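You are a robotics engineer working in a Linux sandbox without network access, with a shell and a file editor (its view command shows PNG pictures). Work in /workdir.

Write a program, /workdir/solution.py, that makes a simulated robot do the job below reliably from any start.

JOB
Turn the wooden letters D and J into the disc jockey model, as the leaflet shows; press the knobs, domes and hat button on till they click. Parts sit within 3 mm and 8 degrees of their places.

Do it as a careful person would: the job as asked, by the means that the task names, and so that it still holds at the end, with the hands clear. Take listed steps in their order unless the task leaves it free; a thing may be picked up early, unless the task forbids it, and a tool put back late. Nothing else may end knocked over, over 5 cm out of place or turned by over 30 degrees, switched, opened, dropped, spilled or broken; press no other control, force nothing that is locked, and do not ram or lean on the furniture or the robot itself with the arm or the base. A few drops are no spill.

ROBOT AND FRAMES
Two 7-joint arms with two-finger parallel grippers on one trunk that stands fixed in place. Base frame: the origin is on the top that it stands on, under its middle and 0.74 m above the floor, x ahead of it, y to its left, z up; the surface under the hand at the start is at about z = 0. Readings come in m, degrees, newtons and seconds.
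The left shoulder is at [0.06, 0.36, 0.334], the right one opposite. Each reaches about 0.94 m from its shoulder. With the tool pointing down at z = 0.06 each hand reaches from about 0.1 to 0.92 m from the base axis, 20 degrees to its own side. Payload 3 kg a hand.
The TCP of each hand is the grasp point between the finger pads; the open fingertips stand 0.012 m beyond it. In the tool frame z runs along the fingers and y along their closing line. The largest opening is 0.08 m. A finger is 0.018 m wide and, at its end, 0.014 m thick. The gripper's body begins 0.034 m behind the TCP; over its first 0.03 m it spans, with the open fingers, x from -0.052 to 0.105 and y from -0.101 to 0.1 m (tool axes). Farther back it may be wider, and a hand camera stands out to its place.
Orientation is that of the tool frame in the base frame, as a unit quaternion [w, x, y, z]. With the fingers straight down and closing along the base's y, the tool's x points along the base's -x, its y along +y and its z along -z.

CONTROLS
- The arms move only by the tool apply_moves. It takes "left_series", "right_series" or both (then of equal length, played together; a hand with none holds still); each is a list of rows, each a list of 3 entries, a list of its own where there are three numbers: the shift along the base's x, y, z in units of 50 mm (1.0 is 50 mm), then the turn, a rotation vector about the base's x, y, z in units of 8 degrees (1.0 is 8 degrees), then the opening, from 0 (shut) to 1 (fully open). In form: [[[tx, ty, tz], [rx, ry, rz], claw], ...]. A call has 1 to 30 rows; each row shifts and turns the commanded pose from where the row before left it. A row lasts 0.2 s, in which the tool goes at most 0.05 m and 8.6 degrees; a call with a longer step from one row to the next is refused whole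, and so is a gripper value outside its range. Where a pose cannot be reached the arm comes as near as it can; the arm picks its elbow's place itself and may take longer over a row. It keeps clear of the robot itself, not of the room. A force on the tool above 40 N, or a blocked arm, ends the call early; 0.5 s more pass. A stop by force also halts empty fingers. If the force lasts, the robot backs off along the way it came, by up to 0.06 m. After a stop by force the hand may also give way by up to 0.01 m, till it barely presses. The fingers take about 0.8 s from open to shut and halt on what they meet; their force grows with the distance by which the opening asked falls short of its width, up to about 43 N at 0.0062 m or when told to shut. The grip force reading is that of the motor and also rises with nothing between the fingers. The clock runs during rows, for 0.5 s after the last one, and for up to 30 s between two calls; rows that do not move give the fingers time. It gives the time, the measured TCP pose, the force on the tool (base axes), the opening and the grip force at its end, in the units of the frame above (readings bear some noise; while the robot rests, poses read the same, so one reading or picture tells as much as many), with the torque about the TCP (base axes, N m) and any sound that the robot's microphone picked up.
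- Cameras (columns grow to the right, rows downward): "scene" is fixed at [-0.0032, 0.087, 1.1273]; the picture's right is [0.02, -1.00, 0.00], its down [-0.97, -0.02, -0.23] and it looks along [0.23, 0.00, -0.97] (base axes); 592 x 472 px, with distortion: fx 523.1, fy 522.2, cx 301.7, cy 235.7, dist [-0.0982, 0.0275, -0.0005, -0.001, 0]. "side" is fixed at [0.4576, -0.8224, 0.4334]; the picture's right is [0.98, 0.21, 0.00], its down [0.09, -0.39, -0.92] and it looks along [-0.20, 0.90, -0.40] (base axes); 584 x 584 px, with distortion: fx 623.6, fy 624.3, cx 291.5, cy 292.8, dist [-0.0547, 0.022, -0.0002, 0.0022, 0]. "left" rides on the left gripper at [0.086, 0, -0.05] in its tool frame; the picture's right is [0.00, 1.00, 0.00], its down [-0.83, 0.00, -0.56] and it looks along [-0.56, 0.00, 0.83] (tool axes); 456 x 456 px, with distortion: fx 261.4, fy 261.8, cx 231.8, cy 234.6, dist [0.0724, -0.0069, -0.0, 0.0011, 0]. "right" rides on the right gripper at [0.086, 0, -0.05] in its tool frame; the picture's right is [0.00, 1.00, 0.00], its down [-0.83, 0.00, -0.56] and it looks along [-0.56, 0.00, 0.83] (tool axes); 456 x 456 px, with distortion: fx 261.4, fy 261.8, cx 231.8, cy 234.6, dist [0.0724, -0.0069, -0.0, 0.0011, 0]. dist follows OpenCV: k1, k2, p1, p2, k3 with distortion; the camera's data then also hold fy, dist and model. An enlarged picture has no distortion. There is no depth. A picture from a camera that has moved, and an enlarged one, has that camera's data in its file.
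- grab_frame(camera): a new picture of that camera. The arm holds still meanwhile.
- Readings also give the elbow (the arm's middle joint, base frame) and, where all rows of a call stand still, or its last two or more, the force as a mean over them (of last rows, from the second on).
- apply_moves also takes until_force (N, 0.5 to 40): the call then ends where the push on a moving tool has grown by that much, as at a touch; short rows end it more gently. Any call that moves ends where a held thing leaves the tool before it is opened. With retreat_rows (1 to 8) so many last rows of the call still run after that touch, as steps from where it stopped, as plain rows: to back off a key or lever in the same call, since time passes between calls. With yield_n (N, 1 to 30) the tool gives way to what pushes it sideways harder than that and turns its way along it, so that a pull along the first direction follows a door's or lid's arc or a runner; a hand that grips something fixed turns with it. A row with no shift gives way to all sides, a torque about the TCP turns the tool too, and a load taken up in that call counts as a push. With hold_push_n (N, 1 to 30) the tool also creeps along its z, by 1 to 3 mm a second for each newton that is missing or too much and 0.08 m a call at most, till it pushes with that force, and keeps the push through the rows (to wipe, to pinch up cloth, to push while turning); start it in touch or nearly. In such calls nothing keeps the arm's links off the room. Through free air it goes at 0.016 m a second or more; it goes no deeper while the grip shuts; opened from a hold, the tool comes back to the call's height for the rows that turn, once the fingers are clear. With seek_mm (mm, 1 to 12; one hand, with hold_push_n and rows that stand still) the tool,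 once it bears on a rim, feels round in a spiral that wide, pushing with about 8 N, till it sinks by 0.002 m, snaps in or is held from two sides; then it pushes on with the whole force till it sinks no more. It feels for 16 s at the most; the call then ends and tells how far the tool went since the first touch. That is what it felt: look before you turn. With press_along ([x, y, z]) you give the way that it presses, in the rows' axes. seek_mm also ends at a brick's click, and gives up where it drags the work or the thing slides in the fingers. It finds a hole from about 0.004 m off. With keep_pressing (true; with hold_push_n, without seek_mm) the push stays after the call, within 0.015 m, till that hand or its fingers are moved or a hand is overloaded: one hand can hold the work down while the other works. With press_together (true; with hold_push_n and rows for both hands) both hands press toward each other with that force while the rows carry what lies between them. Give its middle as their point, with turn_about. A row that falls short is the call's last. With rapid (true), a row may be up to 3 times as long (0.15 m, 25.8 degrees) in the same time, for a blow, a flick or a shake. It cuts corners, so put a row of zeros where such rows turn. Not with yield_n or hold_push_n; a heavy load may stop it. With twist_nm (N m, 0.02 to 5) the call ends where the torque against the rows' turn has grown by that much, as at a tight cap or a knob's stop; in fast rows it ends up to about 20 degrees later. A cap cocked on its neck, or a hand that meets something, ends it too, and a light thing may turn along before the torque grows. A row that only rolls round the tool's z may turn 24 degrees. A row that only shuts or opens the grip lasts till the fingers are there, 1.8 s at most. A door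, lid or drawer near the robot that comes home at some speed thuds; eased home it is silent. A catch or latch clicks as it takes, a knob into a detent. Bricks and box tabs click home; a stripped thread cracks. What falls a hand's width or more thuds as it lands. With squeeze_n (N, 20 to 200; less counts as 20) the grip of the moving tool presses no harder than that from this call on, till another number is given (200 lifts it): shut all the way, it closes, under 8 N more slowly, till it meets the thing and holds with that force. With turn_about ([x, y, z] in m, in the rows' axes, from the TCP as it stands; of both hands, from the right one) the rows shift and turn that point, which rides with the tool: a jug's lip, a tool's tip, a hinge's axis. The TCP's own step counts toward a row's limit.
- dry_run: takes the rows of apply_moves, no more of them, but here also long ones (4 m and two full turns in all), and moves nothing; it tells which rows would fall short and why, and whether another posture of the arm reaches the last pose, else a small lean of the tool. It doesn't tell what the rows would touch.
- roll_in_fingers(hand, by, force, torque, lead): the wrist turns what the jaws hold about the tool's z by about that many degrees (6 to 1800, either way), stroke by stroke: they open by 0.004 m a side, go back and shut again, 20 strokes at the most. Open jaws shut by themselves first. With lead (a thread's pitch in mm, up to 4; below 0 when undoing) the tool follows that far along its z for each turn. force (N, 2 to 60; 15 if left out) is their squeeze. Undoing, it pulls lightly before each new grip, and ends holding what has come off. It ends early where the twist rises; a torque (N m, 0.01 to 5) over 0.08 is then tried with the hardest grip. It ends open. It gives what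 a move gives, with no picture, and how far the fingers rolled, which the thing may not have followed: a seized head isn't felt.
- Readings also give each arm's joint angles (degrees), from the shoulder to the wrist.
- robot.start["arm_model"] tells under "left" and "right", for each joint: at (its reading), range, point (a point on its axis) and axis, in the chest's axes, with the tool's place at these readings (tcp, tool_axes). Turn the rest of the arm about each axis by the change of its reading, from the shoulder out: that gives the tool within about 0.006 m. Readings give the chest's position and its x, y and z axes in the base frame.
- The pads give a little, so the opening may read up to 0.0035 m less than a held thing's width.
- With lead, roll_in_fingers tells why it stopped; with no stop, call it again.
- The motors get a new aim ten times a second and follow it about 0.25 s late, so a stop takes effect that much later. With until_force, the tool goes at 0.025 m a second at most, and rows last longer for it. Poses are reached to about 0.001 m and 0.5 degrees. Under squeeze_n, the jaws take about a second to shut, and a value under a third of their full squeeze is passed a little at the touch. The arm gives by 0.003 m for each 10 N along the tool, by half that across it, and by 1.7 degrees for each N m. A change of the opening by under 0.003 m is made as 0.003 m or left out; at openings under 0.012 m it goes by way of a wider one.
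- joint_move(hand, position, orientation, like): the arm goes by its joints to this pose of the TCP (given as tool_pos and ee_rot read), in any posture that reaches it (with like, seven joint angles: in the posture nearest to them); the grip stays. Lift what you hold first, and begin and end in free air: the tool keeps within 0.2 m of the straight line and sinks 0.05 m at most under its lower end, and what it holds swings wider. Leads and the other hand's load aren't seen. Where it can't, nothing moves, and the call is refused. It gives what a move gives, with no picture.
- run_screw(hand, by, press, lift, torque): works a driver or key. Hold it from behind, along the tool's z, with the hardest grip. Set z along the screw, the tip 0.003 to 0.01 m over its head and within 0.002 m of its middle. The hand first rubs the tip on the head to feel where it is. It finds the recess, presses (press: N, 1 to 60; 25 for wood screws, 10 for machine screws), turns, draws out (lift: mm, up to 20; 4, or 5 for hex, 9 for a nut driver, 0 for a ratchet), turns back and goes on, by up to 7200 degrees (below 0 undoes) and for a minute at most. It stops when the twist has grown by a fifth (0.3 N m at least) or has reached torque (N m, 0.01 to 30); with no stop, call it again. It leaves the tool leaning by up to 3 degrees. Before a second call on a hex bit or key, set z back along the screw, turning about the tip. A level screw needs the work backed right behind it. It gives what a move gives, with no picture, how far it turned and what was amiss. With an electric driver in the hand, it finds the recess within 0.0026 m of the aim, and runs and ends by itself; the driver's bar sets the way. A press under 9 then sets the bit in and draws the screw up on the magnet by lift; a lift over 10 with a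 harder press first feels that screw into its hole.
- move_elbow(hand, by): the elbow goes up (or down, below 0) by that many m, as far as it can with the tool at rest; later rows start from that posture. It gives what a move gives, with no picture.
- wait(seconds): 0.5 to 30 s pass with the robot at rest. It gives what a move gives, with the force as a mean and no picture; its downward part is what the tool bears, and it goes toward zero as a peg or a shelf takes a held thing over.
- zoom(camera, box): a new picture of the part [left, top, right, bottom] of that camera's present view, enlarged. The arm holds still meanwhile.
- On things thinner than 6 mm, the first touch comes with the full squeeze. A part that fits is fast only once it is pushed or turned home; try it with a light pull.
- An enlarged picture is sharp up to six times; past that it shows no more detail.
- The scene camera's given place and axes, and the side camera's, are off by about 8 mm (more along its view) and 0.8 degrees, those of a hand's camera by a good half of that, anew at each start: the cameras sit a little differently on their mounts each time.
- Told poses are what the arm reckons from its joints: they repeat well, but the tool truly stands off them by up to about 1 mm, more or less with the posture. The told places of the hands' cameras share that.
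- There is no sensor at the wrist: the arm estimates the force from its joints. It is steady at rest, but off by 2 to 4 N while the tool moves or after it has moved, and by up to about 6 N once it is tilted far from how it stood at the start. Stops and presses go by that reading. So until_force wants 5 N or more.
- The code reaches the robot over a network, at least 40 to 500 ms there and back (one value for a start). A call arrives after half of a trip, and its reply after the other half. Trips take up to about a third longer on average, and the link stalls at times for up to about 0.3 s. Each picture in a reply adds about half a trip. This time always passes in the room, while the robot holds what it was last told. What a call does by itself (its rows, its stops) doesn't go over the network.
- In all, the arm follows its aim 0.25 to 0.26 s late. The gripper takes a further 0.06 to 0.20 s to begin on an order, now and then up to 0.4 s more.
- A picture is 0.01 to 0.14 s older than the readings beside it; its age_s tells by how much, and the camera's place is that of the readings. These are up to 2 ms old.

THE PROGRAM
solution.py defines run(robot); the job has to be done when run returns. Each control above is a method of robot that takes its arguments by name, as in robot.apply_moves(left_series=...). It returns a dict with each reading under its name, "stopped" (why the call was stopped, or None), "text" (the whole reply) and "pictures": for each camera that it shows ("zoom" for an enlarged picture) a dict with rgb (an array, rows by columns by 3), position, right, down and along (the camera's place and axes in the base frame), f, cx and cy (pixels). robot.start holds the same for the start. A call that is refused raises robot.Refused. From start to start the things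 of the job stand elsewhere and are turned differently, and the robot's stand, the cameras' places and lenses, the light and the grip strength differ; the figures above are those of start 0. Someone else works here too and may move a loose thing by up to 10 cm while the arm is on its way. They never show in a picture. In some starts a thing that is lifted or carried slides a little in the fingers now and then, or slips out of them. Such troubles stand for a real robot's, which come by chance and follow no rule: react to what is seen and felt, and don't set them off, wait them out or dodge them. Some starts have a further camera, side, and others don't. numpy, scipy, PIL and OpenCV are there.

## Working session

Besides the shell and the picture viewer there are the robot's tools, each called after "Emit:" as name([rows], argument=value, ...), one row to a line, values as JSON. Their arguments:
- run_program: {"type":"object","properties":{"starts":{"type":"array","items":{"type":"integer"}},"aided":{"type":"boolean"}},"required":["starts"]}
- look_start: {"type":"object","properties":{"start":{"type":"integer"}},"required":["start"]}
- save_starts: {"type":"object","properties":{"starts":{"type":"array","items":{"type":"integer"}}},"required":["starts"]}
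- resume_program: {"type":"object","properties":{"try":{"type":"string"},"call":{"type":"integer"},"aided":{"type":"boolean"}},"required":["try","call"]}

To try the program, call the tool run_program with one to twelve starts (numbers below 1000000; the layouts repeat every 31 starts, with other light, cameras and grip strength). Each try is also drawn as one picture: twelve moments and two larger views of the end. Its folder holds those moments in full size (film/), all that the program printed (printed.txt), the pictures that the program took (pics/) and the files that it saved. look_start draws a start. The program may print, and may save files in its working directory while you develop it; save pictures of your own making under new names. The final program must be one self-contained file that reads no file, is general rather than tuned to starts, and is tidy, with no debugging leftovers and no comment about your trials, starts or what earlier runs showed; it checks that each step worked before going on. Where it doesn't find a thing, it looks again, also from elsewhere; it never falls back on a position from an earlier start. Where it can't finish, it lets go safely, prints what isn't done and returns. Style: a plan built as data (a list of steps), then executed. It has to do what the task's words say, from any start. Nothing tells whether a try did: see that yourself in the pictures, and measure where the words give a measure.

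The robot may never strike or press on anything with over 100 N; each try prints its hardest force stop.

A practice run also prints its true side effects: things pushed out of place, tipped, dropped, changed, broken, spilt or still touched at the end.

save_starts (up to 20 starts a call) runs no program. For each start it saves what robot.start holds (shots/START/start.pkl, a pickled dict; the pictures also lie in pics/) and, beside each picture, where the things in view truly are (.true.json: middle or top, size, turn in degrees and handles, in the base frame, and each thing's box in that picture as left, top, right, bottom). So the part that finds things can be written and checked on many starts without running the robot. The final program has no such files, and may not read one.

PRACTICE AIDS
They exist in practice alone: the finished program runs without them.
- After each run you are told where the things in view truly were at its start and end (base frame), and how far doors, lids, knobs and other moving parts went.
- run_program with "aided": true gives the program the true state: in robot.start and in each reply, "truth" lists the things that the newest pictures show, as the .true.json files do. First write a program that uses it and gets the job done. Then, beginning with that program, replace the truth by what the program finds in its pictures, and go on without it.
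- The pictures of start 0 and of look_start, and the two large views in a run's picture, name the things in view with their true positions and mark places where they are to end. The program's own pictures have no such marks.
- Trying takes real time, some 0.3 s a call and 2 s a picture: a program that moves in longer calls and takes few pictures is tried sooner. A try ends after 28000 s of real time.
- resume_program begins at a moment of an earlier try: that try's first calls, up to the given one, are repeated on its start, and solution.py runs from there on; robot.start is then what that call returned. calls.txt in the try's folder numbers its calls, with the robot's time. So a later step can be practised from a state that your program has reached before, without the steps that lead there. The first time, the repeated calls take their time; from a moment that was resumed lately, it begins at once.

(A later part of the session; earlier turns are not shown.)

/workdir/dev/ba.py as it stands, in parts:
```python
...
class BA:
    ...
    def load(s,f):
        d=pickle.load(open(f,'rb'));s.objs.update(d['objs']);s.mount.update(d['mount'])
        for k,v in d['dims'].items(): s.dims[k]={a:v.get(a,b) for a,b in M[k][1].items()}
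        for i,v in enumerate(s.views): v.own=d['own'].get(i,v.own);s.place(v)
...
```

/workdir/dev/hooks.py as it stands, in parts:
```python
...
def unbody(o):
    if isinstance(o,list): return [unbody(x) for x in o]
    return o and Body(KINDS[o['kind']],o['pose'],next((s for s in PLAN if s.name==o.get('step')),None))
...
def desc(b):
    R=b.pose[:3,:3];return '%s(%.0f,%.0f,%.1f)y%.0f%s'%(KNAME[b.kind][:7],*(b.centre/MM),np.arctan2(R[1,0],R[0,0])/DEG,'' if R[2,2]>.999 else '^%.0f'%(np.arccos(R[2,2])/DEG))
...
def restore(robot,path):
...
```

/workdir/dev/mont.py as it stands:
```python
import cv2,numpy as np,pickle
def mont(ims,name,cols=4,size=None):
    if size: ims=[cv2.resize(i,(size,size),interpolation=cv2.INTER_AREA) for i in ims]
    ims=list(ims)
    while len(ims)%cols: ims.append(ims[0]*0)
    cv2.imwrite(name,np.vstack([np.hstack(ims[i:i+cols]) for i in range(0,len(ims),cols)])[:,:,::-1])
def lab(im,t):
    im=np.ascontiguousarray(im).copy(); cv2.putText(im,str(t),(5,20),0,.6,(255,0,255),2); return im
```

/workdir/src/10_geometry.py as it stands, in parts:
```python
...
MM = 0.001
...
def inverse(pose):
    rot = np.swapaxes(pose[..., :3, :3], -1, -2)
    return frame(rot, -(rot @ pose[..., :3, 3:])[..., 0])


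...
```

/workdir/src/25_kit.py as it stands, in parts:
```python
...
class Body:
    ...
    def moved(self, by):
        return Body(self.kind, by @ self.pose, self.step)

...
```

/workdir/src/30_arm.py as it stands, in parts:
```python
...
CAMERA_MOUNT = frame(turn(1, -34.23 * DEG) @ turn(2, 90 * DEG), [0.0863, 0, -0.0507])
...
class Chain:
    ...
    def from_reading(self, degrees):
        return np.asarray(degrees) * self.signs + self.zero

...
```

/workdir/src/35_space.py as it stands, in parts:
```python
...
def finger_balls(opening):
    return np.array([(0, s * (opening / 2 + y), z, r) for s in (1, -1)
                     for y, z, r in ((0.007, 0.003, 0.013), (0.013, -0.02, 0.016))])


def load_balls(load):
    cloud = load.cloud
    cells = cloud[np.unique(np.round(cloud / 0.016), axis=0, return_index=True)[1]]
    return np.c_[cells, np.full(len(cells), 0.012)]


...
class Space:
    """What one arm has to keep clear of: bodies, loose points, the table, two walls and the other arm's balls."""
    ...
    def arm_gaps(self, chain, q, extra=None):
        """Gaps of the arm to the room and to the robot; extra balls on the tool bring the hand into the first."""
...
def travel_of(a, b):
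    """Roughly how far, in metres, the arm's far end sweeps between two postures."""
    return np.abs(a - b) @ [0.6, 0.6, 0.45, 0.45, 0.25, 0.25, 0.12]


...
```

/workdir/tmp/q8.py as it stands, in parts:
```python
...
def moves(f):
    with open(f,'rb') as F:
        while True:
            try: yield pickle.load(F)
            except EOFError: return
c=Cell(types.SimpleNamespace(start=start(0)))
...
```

```bash
cd /workdir && cat src/35_space.py src/30_arm.py
```

```text
# ----------------------------------------------------------------------------
# Free space and routes through it
# ----------------------------------------------------------------------------

MAX_OPENING = 0.08
TRAVEL_HEIGHT = 0.095  # above any loose part, wherever it may have been put
# Boxes (low, high) in the tool frame; those of a finger count y from its pad outward.
HAND_BOXES = np.array([
    [(-0.02, -0.102, -0.055), (0.02, 0.102, -0.0335)], [(-0.032, -0.104, -0.105), (0.032, 0.104, -0.055)],
    [(0.074, -0.014, -0.08), (0.113, 0.014, -0.046)], [(0.03, -0.007, -0.095), (0.08, 0.007, -0.055)],
    [(-0.053, -0.018, -0.086), (-0.02, 0.018, -0.0435)]])
FINGER_BOXES = np.array([
    [(-0.009, 0, -0.006), (0.009, 0.0145, 0.012)], [(-0.0098, 0, -0.02), (0.0098, 0.0215, -0.006)],
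    [(-0.0105, 0, -0.034), (0.0105, 0.0265, -0.02)]])
CORNERS = np.array(list(itertools.product((0, 1), repeat=3)))


def box_corners(boxes):
    return (boxes[:, :1] + CORNERS * (boxes[:, 1:] - boxes[:, :1])).reshape(-1, 3)


HAND_BLOCKS, FINGER_BLOCKS = (Kind(painted('white', *(box_corners(box[None]) / MM for box in boxes)))
                              for boxes in (HAND_BOXES, FINGER_BOXES))


def finger_balls(opening):
    return np.array([(0, s * (opening / 2 + y), z, r) for s in (1, -1)
                     for y, z, r in ((0.007, 0.003, 0.013), (0.013, -0.02, 0.016))])


def load_balls(load):
    cloud = load.cloud
    cells = cloud[np.unique(np.round(cloud / 0.016), axis=0, return_index=True)[1]]
    return np.c_[cells, np.full(len(cells), 0.012)]


def hand_bodies(pose, opening):
    return [Body(HAND_BLOCKS, pose)] + finger_bodies(FINGER_BLOCKS, pose, opening)


def finger_bodies(kind, pose, opening):
    return [Body(kind, pose @ frame(turn(2, angle)) @ frame(pos=opening / 2 * Y)) for angle in (0, np.pi)]


def hand_distances(points, pose, opening):
    """The least distance from points to the fingers, and to the rest of the hand, exact up to a centimetre."""
    x, y, z = pose[:3, :3].T.astype(np.float32) @ points.T - (pose[:3, 3] @ pose[:3, :3]).astype(np.float32)[:, None]
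    y = np.abs(y)
    by_finger = (np.abs(x) < 0.02) & (z < 0.022) & (z > -0.044) & (y < opening / 2 + 0.036)
    by_hand = (z < -0.023) & (z > -0.115) & (x > -0.063) & (x < 0.123) & (y < 0.114)
    return [box_distance(np.c_[x[near], y[near] - inset, z[near]][:, None], boxes[:, 0], boxes[:, 1]).min(initial=0.01)
            for near, inset, boxes in ((by_finger, opening / 2, FINGER_BOXES), (by_hand, 0, HAND_BOXES))]


class Space:
    """What one arm has to keep clear of: bodies, loose points, the table, two walls and the other arm's balls."""

    def __init__(self, bodies, points, corner, other_balls):
        self.bodies, self.corner, self.other_balls = bodies, corner[:2], other_balls
        self.points = np.vstack([points] + [body.cloud for body in bodies]).astype(np.float32)

    @cached_property
    def tree(self):
        return cKDTree(self.points)

    def bounds_gap(self, points):
        return np.minimum(points[..., 2], (self.corner - points[..., :2]).min(-1))

    def arm_gaps(self, chain, q, extra=None):
        """Gaps of the arm to the room and to the robot; extra balls on the tool bring the hand into the first."""
        links = chain.links(q)
        centres, riders = chain.balls(links), finger_balls(0.04) if extra is None else extra
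        balls = np.concatenate([centres, carry(links[:, 8], riders[:, :3])], 1)
        radii = np.r_[BALL_RADIUS, riders[:, 3]]
        i, j = np.nonzero(np.c_[SELF_PAIRS, np.repeat(BALL_LINK[:, None] <= 4, len(riders), 1)])
        own = (norm(balls[:, i] - balls[:, j]) - BALL_RADIUS[i] - radii[j]).min(-1)
        moving = np.r_[~ON_SHOULDER, np.ones(len(riders), bool)]
        other = self.other_balls
        square = ((balls[:, moving] ** 2).sum(-1)[..., None] + (other[:, :3] ** 2).sum(-1)
                  - 2 * balls[:, moving] @ other[:, :3].T)
        own = np.minimum(own, (np.sqrt(np.maximum(square, 0)) - other[:, 3] - radii[moving, None]).min((1, 2)))
        if extra is None:
            moving &= np.r_[~ON_HAND, np.zeros(len(riders), bool)]
        near = np.minimum(self.tree.query(balls[:, moving], distance_upper_bound=0.11)[0], self.bounds_gap(balls[:, moving]))
        return (near - radii[moving]).min(-1), own

    def clear_above(self, pose, extra):
        """The pose raised until the hand, with extra balls on it, is in free air."""
        balls, lifts = np.vstack([BALLS[BALL_LINK == 8, 1:], extra]), np.arange(0, 0.2, 0.01)
        centres = carry(pose, balls[:, :3]) + lifts[:, None, None] * UP
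        gaps = np.minimum(self.tree.query(centres, distance_upper_bound=0.08)[0], centres[..., 2] - TRAVEL_HEIGHT + 0.015)
        return shifted(pose, lifts[np.argmax(np.minimum((gaps - balls[:, 3]).min(1), 0.015))] * UP)

    def hand_gaps(self, pose, opening):
        """The gaps of the fingers and of the hand's body to the surroundings, exact up to a centimetre."""
        tips = box_corners(FINGER_BOXES) + Y * opening / 2
        tips, hand = carry(pose, np.vstack([tips, tips * [1, -1, 1]])), carry(pose, box_corners(HAND_BOXES))
        gaps = np.minimum([self.bounds_gap(tips).min(), self.bounds_gap(hand).min()],
                          hand_distances(self.points, pose, opening))
        for body in self.bodies:
            if body.shape.radius > 0.06:
                gaps[0] = min(gaps[0], body.shape.depth(carry(inverse(body.pose), tips)).min())
        return gaps


def travel_of(a, b):
    """Roughly how far, in metres, the arm's far end sweeps between two postures."""
    return np.abs(a - b) @ [0.6, 0.6, 0.45, 0.45, 0.25, 0.25, 0.12]


def find_route(chain, space, start, goal, extra, rng):
    """Postures to pass from start to goal over the table, straight in the joints from each to the next, or None."""
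    def lowest(q):
        hand = np.vstack([BALLS[ON_HAND, 1:], extra])
        return (carry(chain.tool(q), hand[:, :3])[..., 2] - hand[:, 3]).min(-1)

    ends = np.array([start, goal])
    end_places = chain.tool(ends)[:, :3, 3]
    end_gaps, end_own = space.arm_gaps(chain, ends, extra)
    end_gaps, least_own = np.minimum(end_gaps, 0.012) - 0.003, min(0.03, end_own.min() - 0.004)
    least_height = min(TRAVEL_HEIGHT, lowest(ends).min()) - 0.01
    near_corner = np.minimum([0.1, space.corner[1] - TABLE[1] + 0.15], end_places[:, :2].min(0) - 0.04)

    def free_share(a, b):
        q = np.linspace(a, b, int(travel_of(a, b) / 0.03) + 3)
        places = chain.tool(q)[:, :3, 3]
        need = np.minimum(0.03, (end_gaps + 0.15 * norm(places[:, None] - end_places)).min(1))
        room, own = space.arm_gaps(chain, q, extra)
        strays = (lowest(q) < least_height) | np.any(places[:, :2] < near_corner, 1)
        blocked = np.nonzero((room < need) | (own < least_own) | strays)[0]
        return 1.0 if not len(blocked) else max(0, blocked[0] - 1) / len(q)

    def free(a, b):
        return free_share(a, b) == 1

    def raised():
        for height in (0.05, 0.1, 0.17, 0.25):
            lifted, fine = chain.follow(ends, shifted(chain.tool(ends), height * UP))
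            middle = ends.mean(0, keepdims=True)
            middle, middle_fine = chain.follow(middle, shifted(chain.tool(middle), height * UP))
            for vias, usable in ((middle, middle_fine[0]), (lifted[:1], fine[0]), (lifted[1:], fine[1]),
                                 (lifted, fine.all())):
                path = [start, *vias, goal]
                if usable and all(free(a, b) for a, b in zip(path, path[1:])):
                    return path

    def grown():
        trees = [[[start]], [[goal]]]
        for attempt in range(400):
            aim = ends[0] + rng.random() * (ends[1] - ends[0]) if attempt % 3 else chain.rest
            aim = np.clip(aim + rng.normal(0, 0.3 + attempt / 300, 7), chain.low + 0.05, chain.high - 0.05)
            tips = {}
            for side in (attempt % 2, 1 - attempt % 2):
                branch = min(trees[side], key=lambda b: travel_of(b[-1], aim))
                share = free_share(branch[-1], aim)
                if share == 0:
                    break
                aim = branch[-1] + share * (aim - branch[-1])
                tips[side] = branch + [aim]
                trees[side].append(tips[side])
                if len(tips) == 2 and share == 1:
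                    return tips[0] + tips[1][-2::-1]

    path = [start, goal] if free(start, goal) else raised() or grown()
    if path is None:
        return None
    short, i = [start], 0
    while i < len(path) - 1:
        i = next((j for j in range(len(path) - 1, i + 1, -1) if free(path[i], path[j])), i + 1)
        short.append(path[i])
    return [q for a, b in zip(short, short[1:]) for q in gentle_legs(chain, a, b)]


def gentle_legs(chain, a, b):
    """Splits a joint move until the tool neither swings wide of the straight line nor dips."""
    places = chain.tool(np.linspace(a, b, 11))[:, :3, 3]
    if (norm(places - np.linspace(places[0], places[-1], 11)).max() < 0.12
            and places[:, 2].min() > min(places[0, 2], places[-1, 2]) - 0.03):
        return [b]
    return gentle_legs(chain, a, (a + b) / 2) + gentle_legs(chain, (a + b) / 2, b)


# ----------------------------------------------------------------------------
# Kinematics and the robot's own shape
# ----------------------------------------------------------------------------

UPPER_ARM, FOREARM, ELBOW_OFFSET, WRIST_OFFSET, TOOL_LENGTH = 0.316, 0.384, 0.0825, 0.088, 0.207
LINKS = [frame(turn(0, twist * DEG), turn(0, twist * DEG) @ [a, 0, d]) for a, d, twist in (
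    (0, 0, 0), (0, 0, -90), (0, UPPER_ARM, 90), (ELBOW_OFFSET, 0, 90),
    (-ELBOW_OFFSET, FOREARM, -90), (0, 0, 90), (WRIST_OFFSET, 0, 90))]
TOOL = frame(turn(2, np.pi), [0, 0, TOOL_LENGTH])
CAMERA_MOUNT = frame(turn(1, -34.23 * DEG) @ turn(2, 90 * DEG), [0.0863, 0, -0.0507])

# Balls (link, x, y, z, radius) that cover an arm; link 0 is its foot and link 8 the tool.
BALLS = np.array([
    (0, 0, 0, -0.29, 0.078), (0, -0.075, 0, -0.29, 0.08), (0, 0, 0, -0.21, 0.064),
    (1, 0, 0, -0.16, 0.06), (1, 0, -0.02, -0.1, 0.062), (1, 0, -0.04, -0.04, 0.062), (1, 0, -0.075, 0, 0.06),
    (2, 0, 0, 0.025, 0.06), (2, 0, 0, 0.075, 0.06), (2, 0, -0.06, 0.035, 0.06), (2, 0, -0.115, 0.01, 0.06),
    (2, 0, -0.17, 0, 0.06), (3, 0, 0, -0.1, 0.06), (3, 0.03, 0.015, -0.05, 0.06), (3, 0.08, 0.02, 0, 0.056),
    (3, 0.08, 0.062, 0, 0.056), (4, 0, 0, 0.02, 0.056), (4, 0, 0, 0.062, 0.056), (4, -0.05, 0.045, 0.02, 0.06),
    (4, -0.082, 0.095, 0, 0.06), (5, 0, 0, -0.225, 0.06), (5, 0, 0.03, -0.185, 0.052), (5, 0, 0.07, -0.14, 0.037),
    (5, 0, 0.085, -0.1, 0.035), (5, 0, 0.09, -0.055, 0.038), (5, 0, 0.08, 0, 0.053), (5, 0, 0.035, 0, 0.053),
    (6, 0, 0, 0.005, 0.053), (6, 0.045, 0.01, 0, 0.05), (6, 0.088, 0.04, 0, 0.05), (6, 0.088, -0.01, 0, 0.05),
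    (8, 0, 0, -0.13, 0.05), (8, 0.058, 0, -0.122, 0.032), (8, 0, -0.058, -0.122, 0.032)]
    + [(8, 0, y, -0.08, 0.035) for y in (-0.075, -0.038, 0, 0.038, 0.075)]
    + [(8, 0, y, -0.052, 0.026) for y in (-0.084, -0.056, -0.028, 0, 0.028, 0.056, 0.084)]
    + [(8, 0.093, 0, -0.06, 0.022), (8, 0.05, 0, -0.078, 0.018), (8, -0.038, 0, -0.063, 0.027)])
BALL_LINK, BALL_RADIUS = BALLS[:, 0].astype(int), BALLS[:, 4]
ON_HAND = (BALL_LINK == 8) & (BALLS[:, 3] > -0.1)
ON_SHOULDER = (BALL_LINK < 2) | ((BALL_LINK == 2) & (norm(BALLS[:, 1:4]) < 0.1))
# Balls round a foot, from the point under the shoulder with y inward, that the controller keeps both arms well off.
KEEP_OUT = np.array([(0.005, 0.005, 0.03, 0.082), (0.005, 0.005, 0.075, 0.0795), (0.005, 0.005, 0.12, 0.077)])
SELF_PAIRS = (((BALL_LINK[:, None] <= 2) & (BALL_LINK >= 5)) | ((BALL_LINK[:, None] <= 4) & (BALL_LINK == 8))
              | ((BALL_LINK[:, None] == 5) & (BALLS[:, None, 3] < -0.09) & ON_HAND))


class Chain:
    """One seven-joint arm: poses from joint angles, and joint angles from poses."""

    def __init__(self, side, start):
        model = start['arm_model'][side]
        mirror = -1 if side == 'left' else 1
        self.signs = np.array([mirror, 1, mirror, -1, mirror, -1, mirror]) * DEG
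        self.zero = np.array([0, 0, 0, 0, 0, np.pi, 0])
        ends = np.array([self.from_reading(end) for end in np.transpose(model['range'])])
        self.low, self.high = ends.min(0), ends.max(0)
        self.shoulder = np.array(start['chest position']) + model['point'][0]
        self.keep_out = KEEP_OUT * [1, mirror, 1, 1] + [*self.shoulder[:2], 0, 0]
        self.rest = np.array([0, -0.3, 0, -2.0, 0, 1.7, 0])

    def from_reading(self, degrees):
        return np.asarray(degrees) * self.signs + self.zero

    def to_reading(self, q):
        return ((q - self.zero) / self.signs).tolist()

    def links(self, q):
        """Frames of the foot, the seven links and the tool, stacked on the third axis from the end."""
        q = np.asarray(q)
        out = [np.broadcast_to(frame(pos=self.shoulder), q.shape[:-1] + (4, 4))]
        for i, link in enumerate(LINKS):
            out.append(out[-1] @ link @ frame(turn(2, q[..., i])))
        return np.stack(out + [out[-1] @ TOOL], -3)

    def tool(self, q):
        return self.links(q)[..., 8, :, :]

    @staticmethod
    def balls(links):
        own = links[..., BALL_LINK, :3, :]
        return np.einsum('...ij,...j->...i', own[..., :3], BALLS[:, 1:4]) + own[..., 3]

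    def margin(self, q):
        return np.minimum(q - self.low, self.high - q).min(-1)

    def awkwardness(self, q):
        """Small for a posture with the elbow up and every joint well inside its range."""
        room = np.minimum(q - self.low, self.high - q)
        weights = np.array([0.04, 0.05, 0.3, 0.02, 0.15, 0.03, 0.02])
        stretched = np.maximum(q[..., 3] + 0.9, 0)
        return ((q - self.rest) ** 2 @ weights + 6 * np.sum(np.maximum(0.3 - room, 0) ** 2, -1)
                + 6 * stretched ** 2)

    def solve(self, poses, samples=48):
        """All postures for each pose, with the last joint sampled: (poses, postures, 7) and their validity."""
        q7 = np.linspace(self.low[6], self.high[6], samples + 2)[1:-1]
        flange = (poses @ inverse(TOOL))[:, None]
        rot6 = flange[..., :3, :3] @ turn(2, -q7) @ LINKS[6][:3, :3].T
        to_shoulder = self.shoulder - flange[..., :3, 3] + WRIST_OFFSET * rot6[..., 0]
        vx, vy, vz = np.einsum('...ji,...j->i...', rot6, to_shoulder)
        a, upper, fore = ELBOW_OFFSET, UPPER_ARM, FOREARM
        along, across = upper * fore - a * a, a * (upper + fore)
        bend = (norm(to_shoulder) ** 2 - 2 * a * a - upper ** 2 - fore ** 2) / (2 * np.hypot(along, across))
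        q4 = -np.arctan2(across, along) - np.arccos(np.clip(bend, -1, 1))
        ux = a - a * np.cos(q4) - upper * np.sin(q4)
        swing = (a * np.sin(q4) - upper * np.cos(q4) - fore) / np.maximum(np.hypot(vx, vy), 1e-9)
        found = []
        for branch in (1, -1):
            q6 = (np.arctan2(vx, vy) + branch * np.arccos(np.clip(swing, -1, 1)) + 1) % (2 * np.pi) - 1
            q5 = np.arctan2(vz * np.sign(ux), (np.cos(q6) * vx - np.sin(q6) * vy) * np.sign(ux))
            rot3 = rot6
            for link, angle in ((5, q6), (4, q5), (3, q4)):
                rot3 = rot3 @ turn(2, -angle) @ LINKS[link][:3, :3].T
            for flip in (1, -1):
                found.append(np.stack([
                    np.arctan2(flip * rot3[..., 1, 2], flip * rot3[..., 0, 2]),
                    flip * np.arccos(np.clip(rot3[..., 2, 2], -1, 1)),
                    np.arctan2(flip * rot3[..., 2, 1], -flip * rot3[..., 2, 0]),
                    q4, q5, q6, np.broadcast_to(q7, q4.shape)], -1))
        q = np.concatenate(found, 1)
        return q, np.tile((np.abs(bend) < 1) & (np.abs(swing) < 1), 4) & (self.margin(q) > 1.5 * DEG)

    def follow(self, q, pose):
        """The postures reached from q by the least joint motion to nearby poses, and whether they get there."""
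        q = np.array(q)
        for _ in range(6):
            links = self.links(q)
            tool, axes = links[:, 8], links[:, 1:8, :3, 2]
            jacobian = np.concatenate([np.cross(axes, tool[:, None, :3, 3] - links[:, 1:8, :3, 3]), axes * 0.3], -1)
            miss = np.concatenate([pose[..., :3, 3] - tool[:, :3, 3],
                                   0.3 * vector_of(pose[..., :3, :3] @ np.swapaxes(tool[:, :3, :3], 1, 2))], -1)
            square = np.swapaxes(jacobian, 1, 2) @ jacobian + 1e-5 * np.eye(6)
            q += np.clip((jacobian @ np.linalg.solve(square, miss[..., None]))[..., 0], -0.4, 0.4)
        return q, (norm(miss) < 1 * MM) & (self.margin(q) > 1 * DEG)
```

```bash
cd /workdir && cat > tmp/v2.py <<'EOF'
"""v2.py RUN first_call last_call [cols] [size]: the pictures taken between two calls"""
import sys,glob,os;sys.path.insert(0,'/workdir/dev')
from mont import *
d,a,b=sys.argv[1],int(sys.argv[2]),int(sys.argv[3]);cols=int(sys.argv[4]) if len(sys.argv)>4 else 6;size=int(sys.argv[5]) if len(sys.argv)>5 else 280
calls=[l.split() for l in open(f'/workdir/runs/{d}/calls.txt') if l[0].isdigit()]
z=[c for c in calls if c[3]=='zoom']
fs=sorted(glob.glob(f'/workdir/runs/{d}/pics/*_zoom.png'),key=lambda f:int(os.path.basename(f).split('_')[0]))
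print(len(z),len(fs))
ims=[lab(cv2.resize(cv2.imread(f)[...,::-1],(size,size),interpolation=cv2.INTER_AREA),'%s %s'%(c[0],c[1])) for c,f in zip(z,fs) if a<=int(c[0])<=b]
mont(ims,'/workdir/tmp/a.png',min(cols,len(ims)))
EOF
python tmp/v2.py 036_start34 684 800 6 280
```

```text
391 391
```

View /workdir/tmp/a.png

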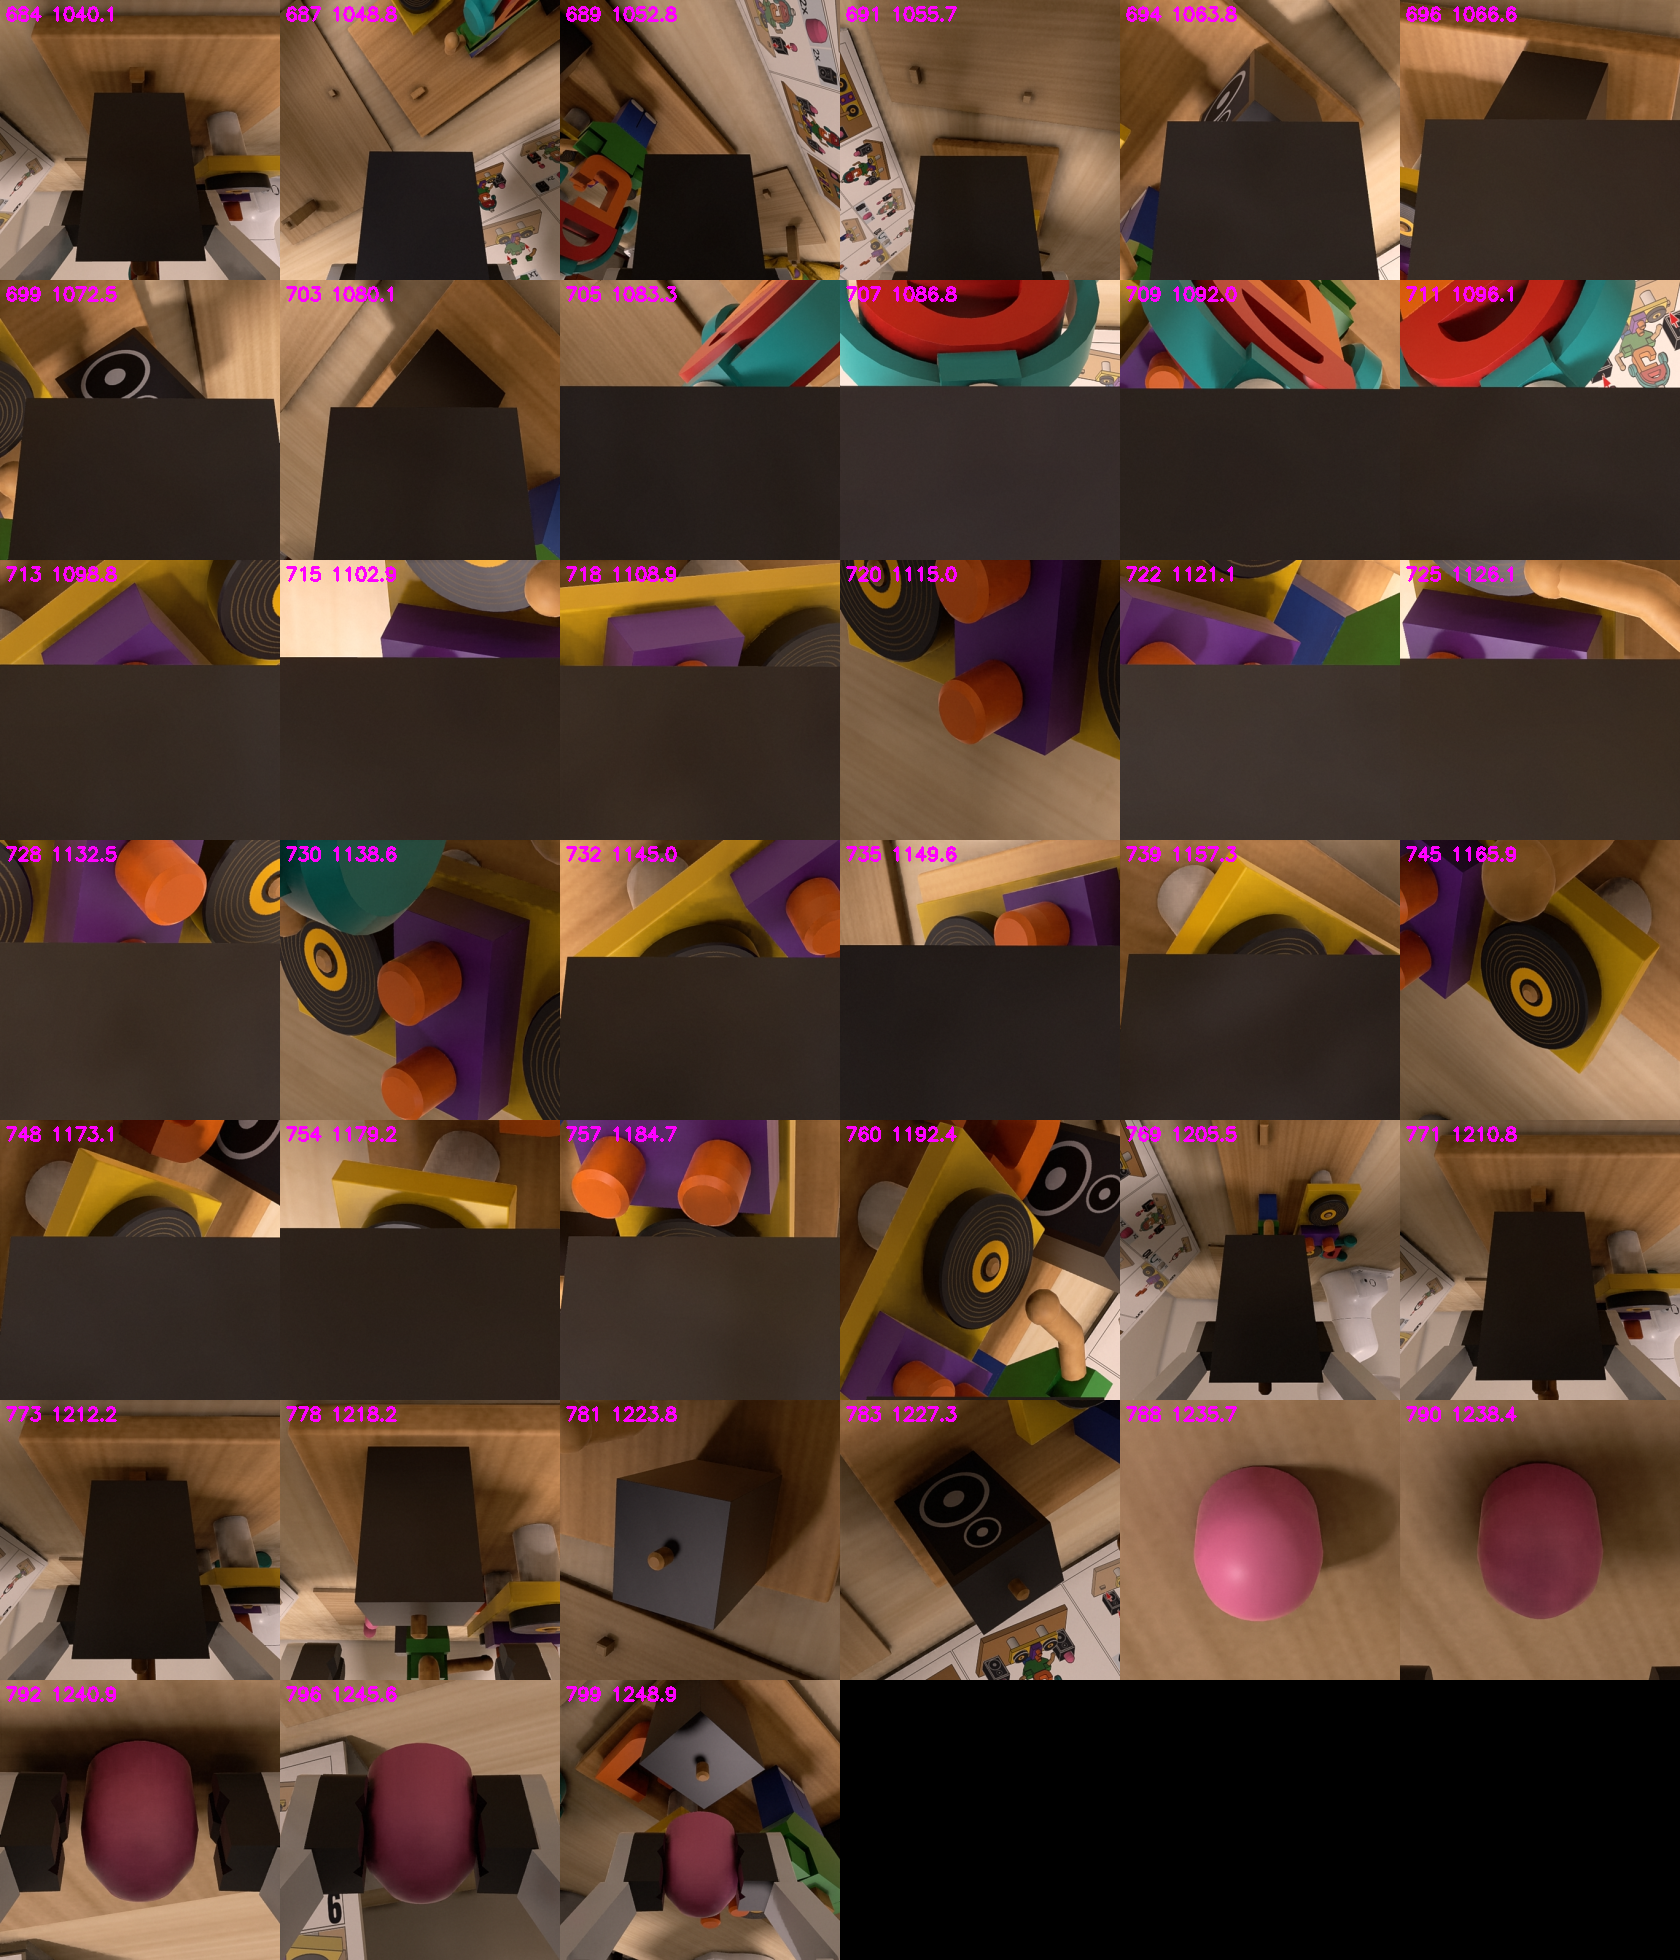

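```bash
cd /workdir && cat > tmp/k1.py <<'EOF'
"""k1.py RUN CP t0 t1 [load kind]: clearances of joint moves to the model"""
import sys;sys.path.insert(0,'/workdir/tmp')
from q8 import *
run=sys.argv[1];c=restore(None,f'/workdir/runs/{run}/cp_{sys.argv[2]}.pkl');t0,t1=float(sys.argv[3]),float(sys.argv[4])
ld=None
if len(sys.argv)>5:
    d=pickle.load(open(glob.glob(f'/workdir/runs/{run}/ov/{sys.argv[5]}_*.pkl')[0],'rb'))
    v=d['view'];b=unbody(d['bodies'])[0]
    tool=v['told']@inverse(CAMERA_MOUNT);ld=b.moved(inverse(tool));print(desc(ld))
sp=Space(c.model,np.zeros((0,3)),c.corner,np.array([[9.,0,0,0]]))
for m in moves(f'/workdir/runs/{run}/moves.pkl'):
    if not t0<=m['t']<=t1: continue
    h=c.hands[m['hand']=='right'];q=h.chain.from_reading(m['like']);q0=m['before'][h.side];q1=m['after'][h.side]
    ex=finger_balls(m['opening'][h.side])
    if ld and m['opening'][h.side]<.044: ex=np.vstack([ex,load_balls(ld)])
    g=lambda a,b:sp.arm_gaps(h.chain,np.linspace(a,b,40),ex)[0]/MM
    A,B=g(q0,q),g(q0,q1)
    print('%.1f'%m['t'],h.side,m['ok'],'planned %.0f reached %.0f at %d'%(A.min(),B.min(),B.argmin()),'dev %.2f travel %.2f'%(travel_of(q,q1),travel_of(q0,q1)),(np.array(m['position'])/MM).round(),q0.round(2),q1.round(2))
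EOF
python tmp/k1.py 036_start34 s16 1040 1206 0679
```

```text
SPEAKER(8,-0,15.1)y-0^150
1048.8 left True planned 21 reached 21 at 0 dev 0.04 travel 0.78 [458. -95. 266.] [-0.87  0.35 -0.15 -1.9   0.27  1.76  3.46] [-0.83  0.38  0.02 -1.68 -0.13  1.8  -0.23]
1052.7 left True planned 63 reached 63 at 18 dev 0.04 travel 0.93 [480.  33. 215.] [-0.83  0.38  0.02 -1.68 -0.13  1.8  -0.23] [-0.47  0.21 -0.1  -2.1  -0.35  2.09  1.81]
1055.6 left True planned 43 reached 43 at 13 dev 0.01 travel 1.11 [ 319. -190.  214.] [-0.47  0.21 -0.1  -2.1  -0.35  2.09  1.81] [-0.9   0.45 -0.38 -1.77  0.53  1.9   3.19]
1062.2 left True planned 40 reached 41 at 21 dev 0.02 travel 1.91 [353. 135. 339.] [-0.9   0.45 -0.38 -1.77  0.53  1.9   3.19] [-0.4  -0.58 -0.24 -2.6  -0.14  2.03  0.25]
1063.7 left True planned 17 reached 17 at 39 dev 0.01 travel 0.48 [353. 135. 169.] [-0.4  -0.58 -0.24 -2.6  -0.14  2.03  0.25] [-0.41 -0.23 -0.27 -2.82 -0.12  2.59  0.21]
1066.6 left True planned 17 reached 17 at 0 dev 0.03 travel 0.68 [399. 215. 198.] [-0.41 -0.23 -0.27 -2.82 -0.12  2.59  0.21] [-0.13 -0.2  -0.13 -2.66 -0.5   2.19  1.58]
1069.8 left True planned 61 reached 61 at 39 dev 0.01 travel 0.64 [331. 146. 236.] [-0.13 -0.2  -0.13 -2.66 -0.5   2.19  1.58] [-0.41 -0.33 -0.28 -2.63 -0.03  2.04  0.24]
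1072.5 left True planned 31 reached 31 at 26 dev 0.03 travel 0.67 [271.  76. 192.] [-0.41 -0.33 -0.28 -2.63 -0.03  2.04  0.24] [-0.68 -0.23 -0.46 -2.7   0.48  2.2  -1.15]
1074.2 left True planned 36 reached 36 at 0 dev 0.00 travel 0.32 [271.  76. 292.] [-0.68 -0.23 -0.46 -2.7   0.48  2.2  -1.15] [-0.7  -0.45 -0.44 -2.61  0.33  1.96 -0.94]
1079.0 left True planned 40 reached 40 at 26 dev 0.05 travel 1.43 [410. 117. 255.] [-0.7  -0.45 -0.44 -2.61  0.33  1.96 -0.94] [-0.01  0.02 -0.55 -2.21 -0.1   1.75  1.87]
1080.0 left True planned 16 reached 16 at 39 dev 0.03 travel 0.27 [410. 117. 155.] [-0.01  0.02 -0.55 -2.21 -0.1   1.75  1.87] [-0.04  0.22 -0.53 -2.29 -0.01  2.    1.82]
1083.2 left True planned 16 reached 16 at 0 dev 0.00 travel 1.22 [378.  95. 306.] [-0.04  0.22 -0.53 -2.29 -0.01  2.    1.82] [-0.34 -0.41 -0.16 -2.6  -0.73  2.14  0.67]
1086.8 left True planned 29 reached 29 at 23 dev 0.00 travel 0.74 [319.  17. 315.] [-0.34 -0.41 -0.16 -2.6  -0.73  2.14  0.67] [-0.34 -0.44 -0.68 -2.52  0.11  2.2  -1.16]
1091.9 left True planned 42 reached 42 at 0 dev 0.03 travel 0.94 [360.  39. 323.] [-0.34 -0.44 -0.68 -2.52  0.11  2.2  -1.16] [-0.66 -0.32 -0.15 -2.43 -0.05  2.11  1.57]
1096.0 left True planned 39 reached 39 at 26 dev 0.03 travel 0.73 [310.  31. 313.] [-0.66 -0.32 -0.15 -2.43 -0.05  2.11  1.57] [-0.76 -0.47 -0.27 -2.65  0.35  2.32 -0.69]
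1098.7 left True planned 27 reached 27 at 12 dev 0.04 travel 0.50 [232.  24. 196.] [-0.76 -0.47 -0.27 -2.65  0.35  2.32 -0.69] [-0.98 -0.29 -0.22 -2.8   0.6   2.52 -1.15]
1102.9 left True planned 22 reached 23 at 23 dev 0.02 travel 0.95 [324. 111. 235.] [-0.98 -0.29 -0.22 -2.8   0.6   2.52 -1.15] [-0.96 -0.41  0.37 -2.76 -0.38  2.29  1.13]
1106.2 left True planned 26 reached 26 at 7 dev 0.04 travel 0.78 [306.  50. 266.] [-0.96 -0.41  0.37 -2.76 -0.38  2.29  1.13] [-0.91 -0.21  0.02 -2.44 -0.03  1.96 -0.24]
1108.8 left True planned 24 reached 24 at 15 dev 0.05 travel 0.70 [267. -29. 189.] [-0.91 -0.21  0.02 -2.44 -0.03  1.96 -0.24] [-0.96  0.15 -0.23 -2.25  0.31  1.92 -1.61]
1115.0 left True planned 36 reached 36 at 33 dev 0.05 travel 1.00 [281. -64. 197.] [-0.96  0.15 -0.23 -2.25  0.31  1.92 -1.61] [-0.89  0.44 -0.21 -1.83  0.04  1.5   1.8 ]
1121.1 left True planned 18 reached 18 at 13 dev 0.01 travel 1.52 [242.   8. 184.] [-0.89  0.44 -0.21 -1.83  0.04  1.5   1.8 ] [-1.07 -0.11 -0.22 -2.64  0.81  2.26 -0.93]
1123.8 left True planned 27 reached 27 at 0 dev 0.01 travel 0.76 [294.  82. 246.] [-1.07 -0.11 -0.22 -2.64  0.81  2.26 -0.93] [-0.69 -0.32 -0.24 -2.61  0.06  2.07  0.26]
1126.0 left True planned 23 reached 22 at 33 dev 0.01 travel 0.59 [350. 114. 235.] [-0.69 -0.32 -0.24 -2.61  0.06  2.07  0.26] [-0.31 -0.31 -0.25 -2.67 -0.62  2.18  1.36]
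1129.6 left True planned 18 reached 18 at 7 dev 0.03 travel 0.75 [314.  50. 307.] [-0.31 -0.31 -0.25 -2.67 -0.62  2.18  1.36] [-0.45 -0.22 -0.38 -2.32 -0.15  1.76 -0.1 ]
1132.4 left True planned 18 reached 18 at 27 dev 0.04 travel 0.82 [293. -27. 189.] [-0.45 -0.22 -0.38 -2.32 -0.15  1.76 -0.1 ] [-0.62  0.19 -0.53 -2.22  0.39  1.9  -1.62]
1138.5 left True planned 13 reached 13 at 30 dev 0.04 travel 1.16 [307. -61. 197.] [-0.62  0.19 -0.53 -2.22  0.39  1.9  -1.62] [-0.78  0.47 -0.29 -1.78  0.1   1.48  1.8 ]
1144.9 left True planned 12 reached 13 at 12 dev 0.02 travel 1.89 [249. -18. 179.] [-0.78  0.47 -0.29 -1.78  0.1   1.48  1.8 ] [-0.49 -0.14 -0.71 -2.68  0.59  2.58 -1.16]
1146.5 left True planned 27 reached 27 at 0 dev 0.05 travel 0.29 [248. -18. 229.] [-0.49 -0.14 -0.71 -2.68  0.59  2.58 -1.16] [-0.58 -0.29 -0.64 -2.67  0.37  2.49 -0.95]
1149.6 left True planned 20 reached 21 at 38 dev 0.01 travel 1.08 [316. 108. 195.] [-0.58 -0.29 -0.64 -2.67  0.37  2.49 -0.95] [-0.37 -0.28 -0.14 -2.83 -1.15  2.21  0.67]
1152.1 left True planned 21 reached 21 at 0 dev 0.02 travel 0.34 [315. 108. 295.] [-0.37 -0.28 -0.14 -2.83 -1.15  2.21  0.67] [-0.33 -0.55 -0.11 -2.79 -0.98  2.01  0.4 ]
1156.2 left True planned 63 reached 63 at 21 dev 0.02 travel 1.96 [316. -70. 272.] [-0.33 -0.55 -0.11 -2.79 -0.98  2.01  0.4 ] [-0.99  0.25 -0.07 -1.86  0.08  1.57 -1.83]
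1157.2 left True planned 35 reached 35 at 39 dev 0.03 travel 0.18 [316. -70. 172.] [-0.99  0.25 -0.07 -1.86  0.08  1.57 -1.83] [-0.99  0.38 -0.08 -1.94  0.1   1.79 -1.85]
1157.2 left False planned 15 reached 35 at 0 dev 0.92 travel 0.00 [339. -83. 189.] [-0.99  0.38 -0.08 -1.94  0.1   1.79 -1.85] [-0.99  0.38 -0.08 -1.94  0.1   1.79 -1.85]
1162.3 left True planned 15 reached 15 at 38 dev 0.02 travel 0.73 [334. -77. 183.] [-0.99  0.38 -0.08 -1.94  0.1   1.79 -1.85] [-1.04  0.48  0.12 -1.78 -0.23  1.6   1.02]
1172.0 left True planned 21 reached 21 at 0 dev 0.04 travel 1.99 [224.  49. 217.] [-0.89  0.5  -0.02 -1.73 -0.25  1.56  1.76] [-0.79 -0.39 -0.54 -2.8   0.57  2.29 -0.73]
1173.1 left True planned 34 reached 33 at 39 dev 0.03 travel 0.24 [224.  49. 167.] [-0.79 -0.39 -0.54 -2.8   0.57  2.29 -0.73] [-0.74 -0.22 -0.57 -2.8   0.75  2.37 -0.93]
1173.1 left False planned 31 reached 33 at 0 dev 1.13 travel 0.00 [333. 155. 218.] [-0.74 -0.22 -0.57 -2.8   0.75  2.37 -0.93] [-0.74 -0.22 -0.57 -2.8   0.75  2.37 -0.93]
1176.7 left True planned 31 reached 31 at 4 dev 0.01 travel 0.93 [314. 146. 201.] [-0.74 -0.22 -0.57 -2.8   0.75  2.37 -0.93] [-0.58 -0.35 -0.05 -2.79 -0.28  2.26  0.95]
1183.5 left True planned 24 reached 23 at 20 dev 0.05 travel 1.07 [260.  35. 279.] [-0.61 -0.38  0.14 -2.79 -0.48  2.24  1.34] [-1.24 -0.33  0.06 -2.55  0.41  1.99  3.3 ]
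1184.6 left True planned 20 reached 20 at 39 dev 0.07 travel 0.28 [260.  35. 179.] [-1.24 -0.33  0.06 -2.55  0.41  1.99  3.3 ] [-1.21 -0.12  0.06 -2.64  0.49  2.26  3.2 ]
1188.5 left True planned 20 reached 20 at 0 dev 0.11 travel 0.46 [247.  16. 225.] [-1.21 -0.12  0.06 -2.64  0.49  2.26  3.2 ] [-1.27 -0.15 -0.01 -2.55  0.59  2.05  1.1 ]
1192.3 left True planned 26 reached 26 at 39 dev 0.13 travel 0.55 [237. -10. 176.] [-1.27 -0.15 -0.01 -2.55  0.59  2.05  1.1 ] [-1.39  0.04  0.01 -2.5   0.83  2.05 -1.16]
1194.8 left True planned 26 reached 26 at 0 dev 0.01 travel 0.13 [237. -10. 226.] [-1.39  0.04  0.01 -2.5   0.83  2.05 -1.16] [-1.39 -0.07 -0.01 -2.49  0.77  1.96 -1.06]
1194.8 left False planned 19 reached 60 at 0 dev 1.58 travel 0.00 [373. -59. 259.] [-1.39 -0.07 -0.01 -2.49  0.77  1.96 -1.06] [-1.39 -0.07 -0.01 -2.49  0.77  1.96 -1.06]
1194.8 left False planned 19 reached 60 at 0 dev 1.38 travel 0.00 [356. -54. 256.] [-1.39 -0.07 -0.01 -2.49  0.77  1.96 -1.06] [-1.39 -0.07 -0.01 -2.49  0.77  1.96 -1.06]
1200.3 left True planned 19 reached 19 at 36 dev 0.01 travel 1.14 [334. -48. 252.] [-1.39 -0.07 -0.01 -2.49  0.77  1.96 -1.06] [-1.04  0.18 -0.09 -2.04  0.4   1.74  2.21]
1205.3 left True planned 21 reached 21 at 39 dev 0.09 travel 0.10 [373. -59. 209.] [-0.86  0.28 -0.17 -1.85  0.26  1.65  3.5 ] [-0.85  0.35 -0.17 -1.9   0.28  1.75  3.47]
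```

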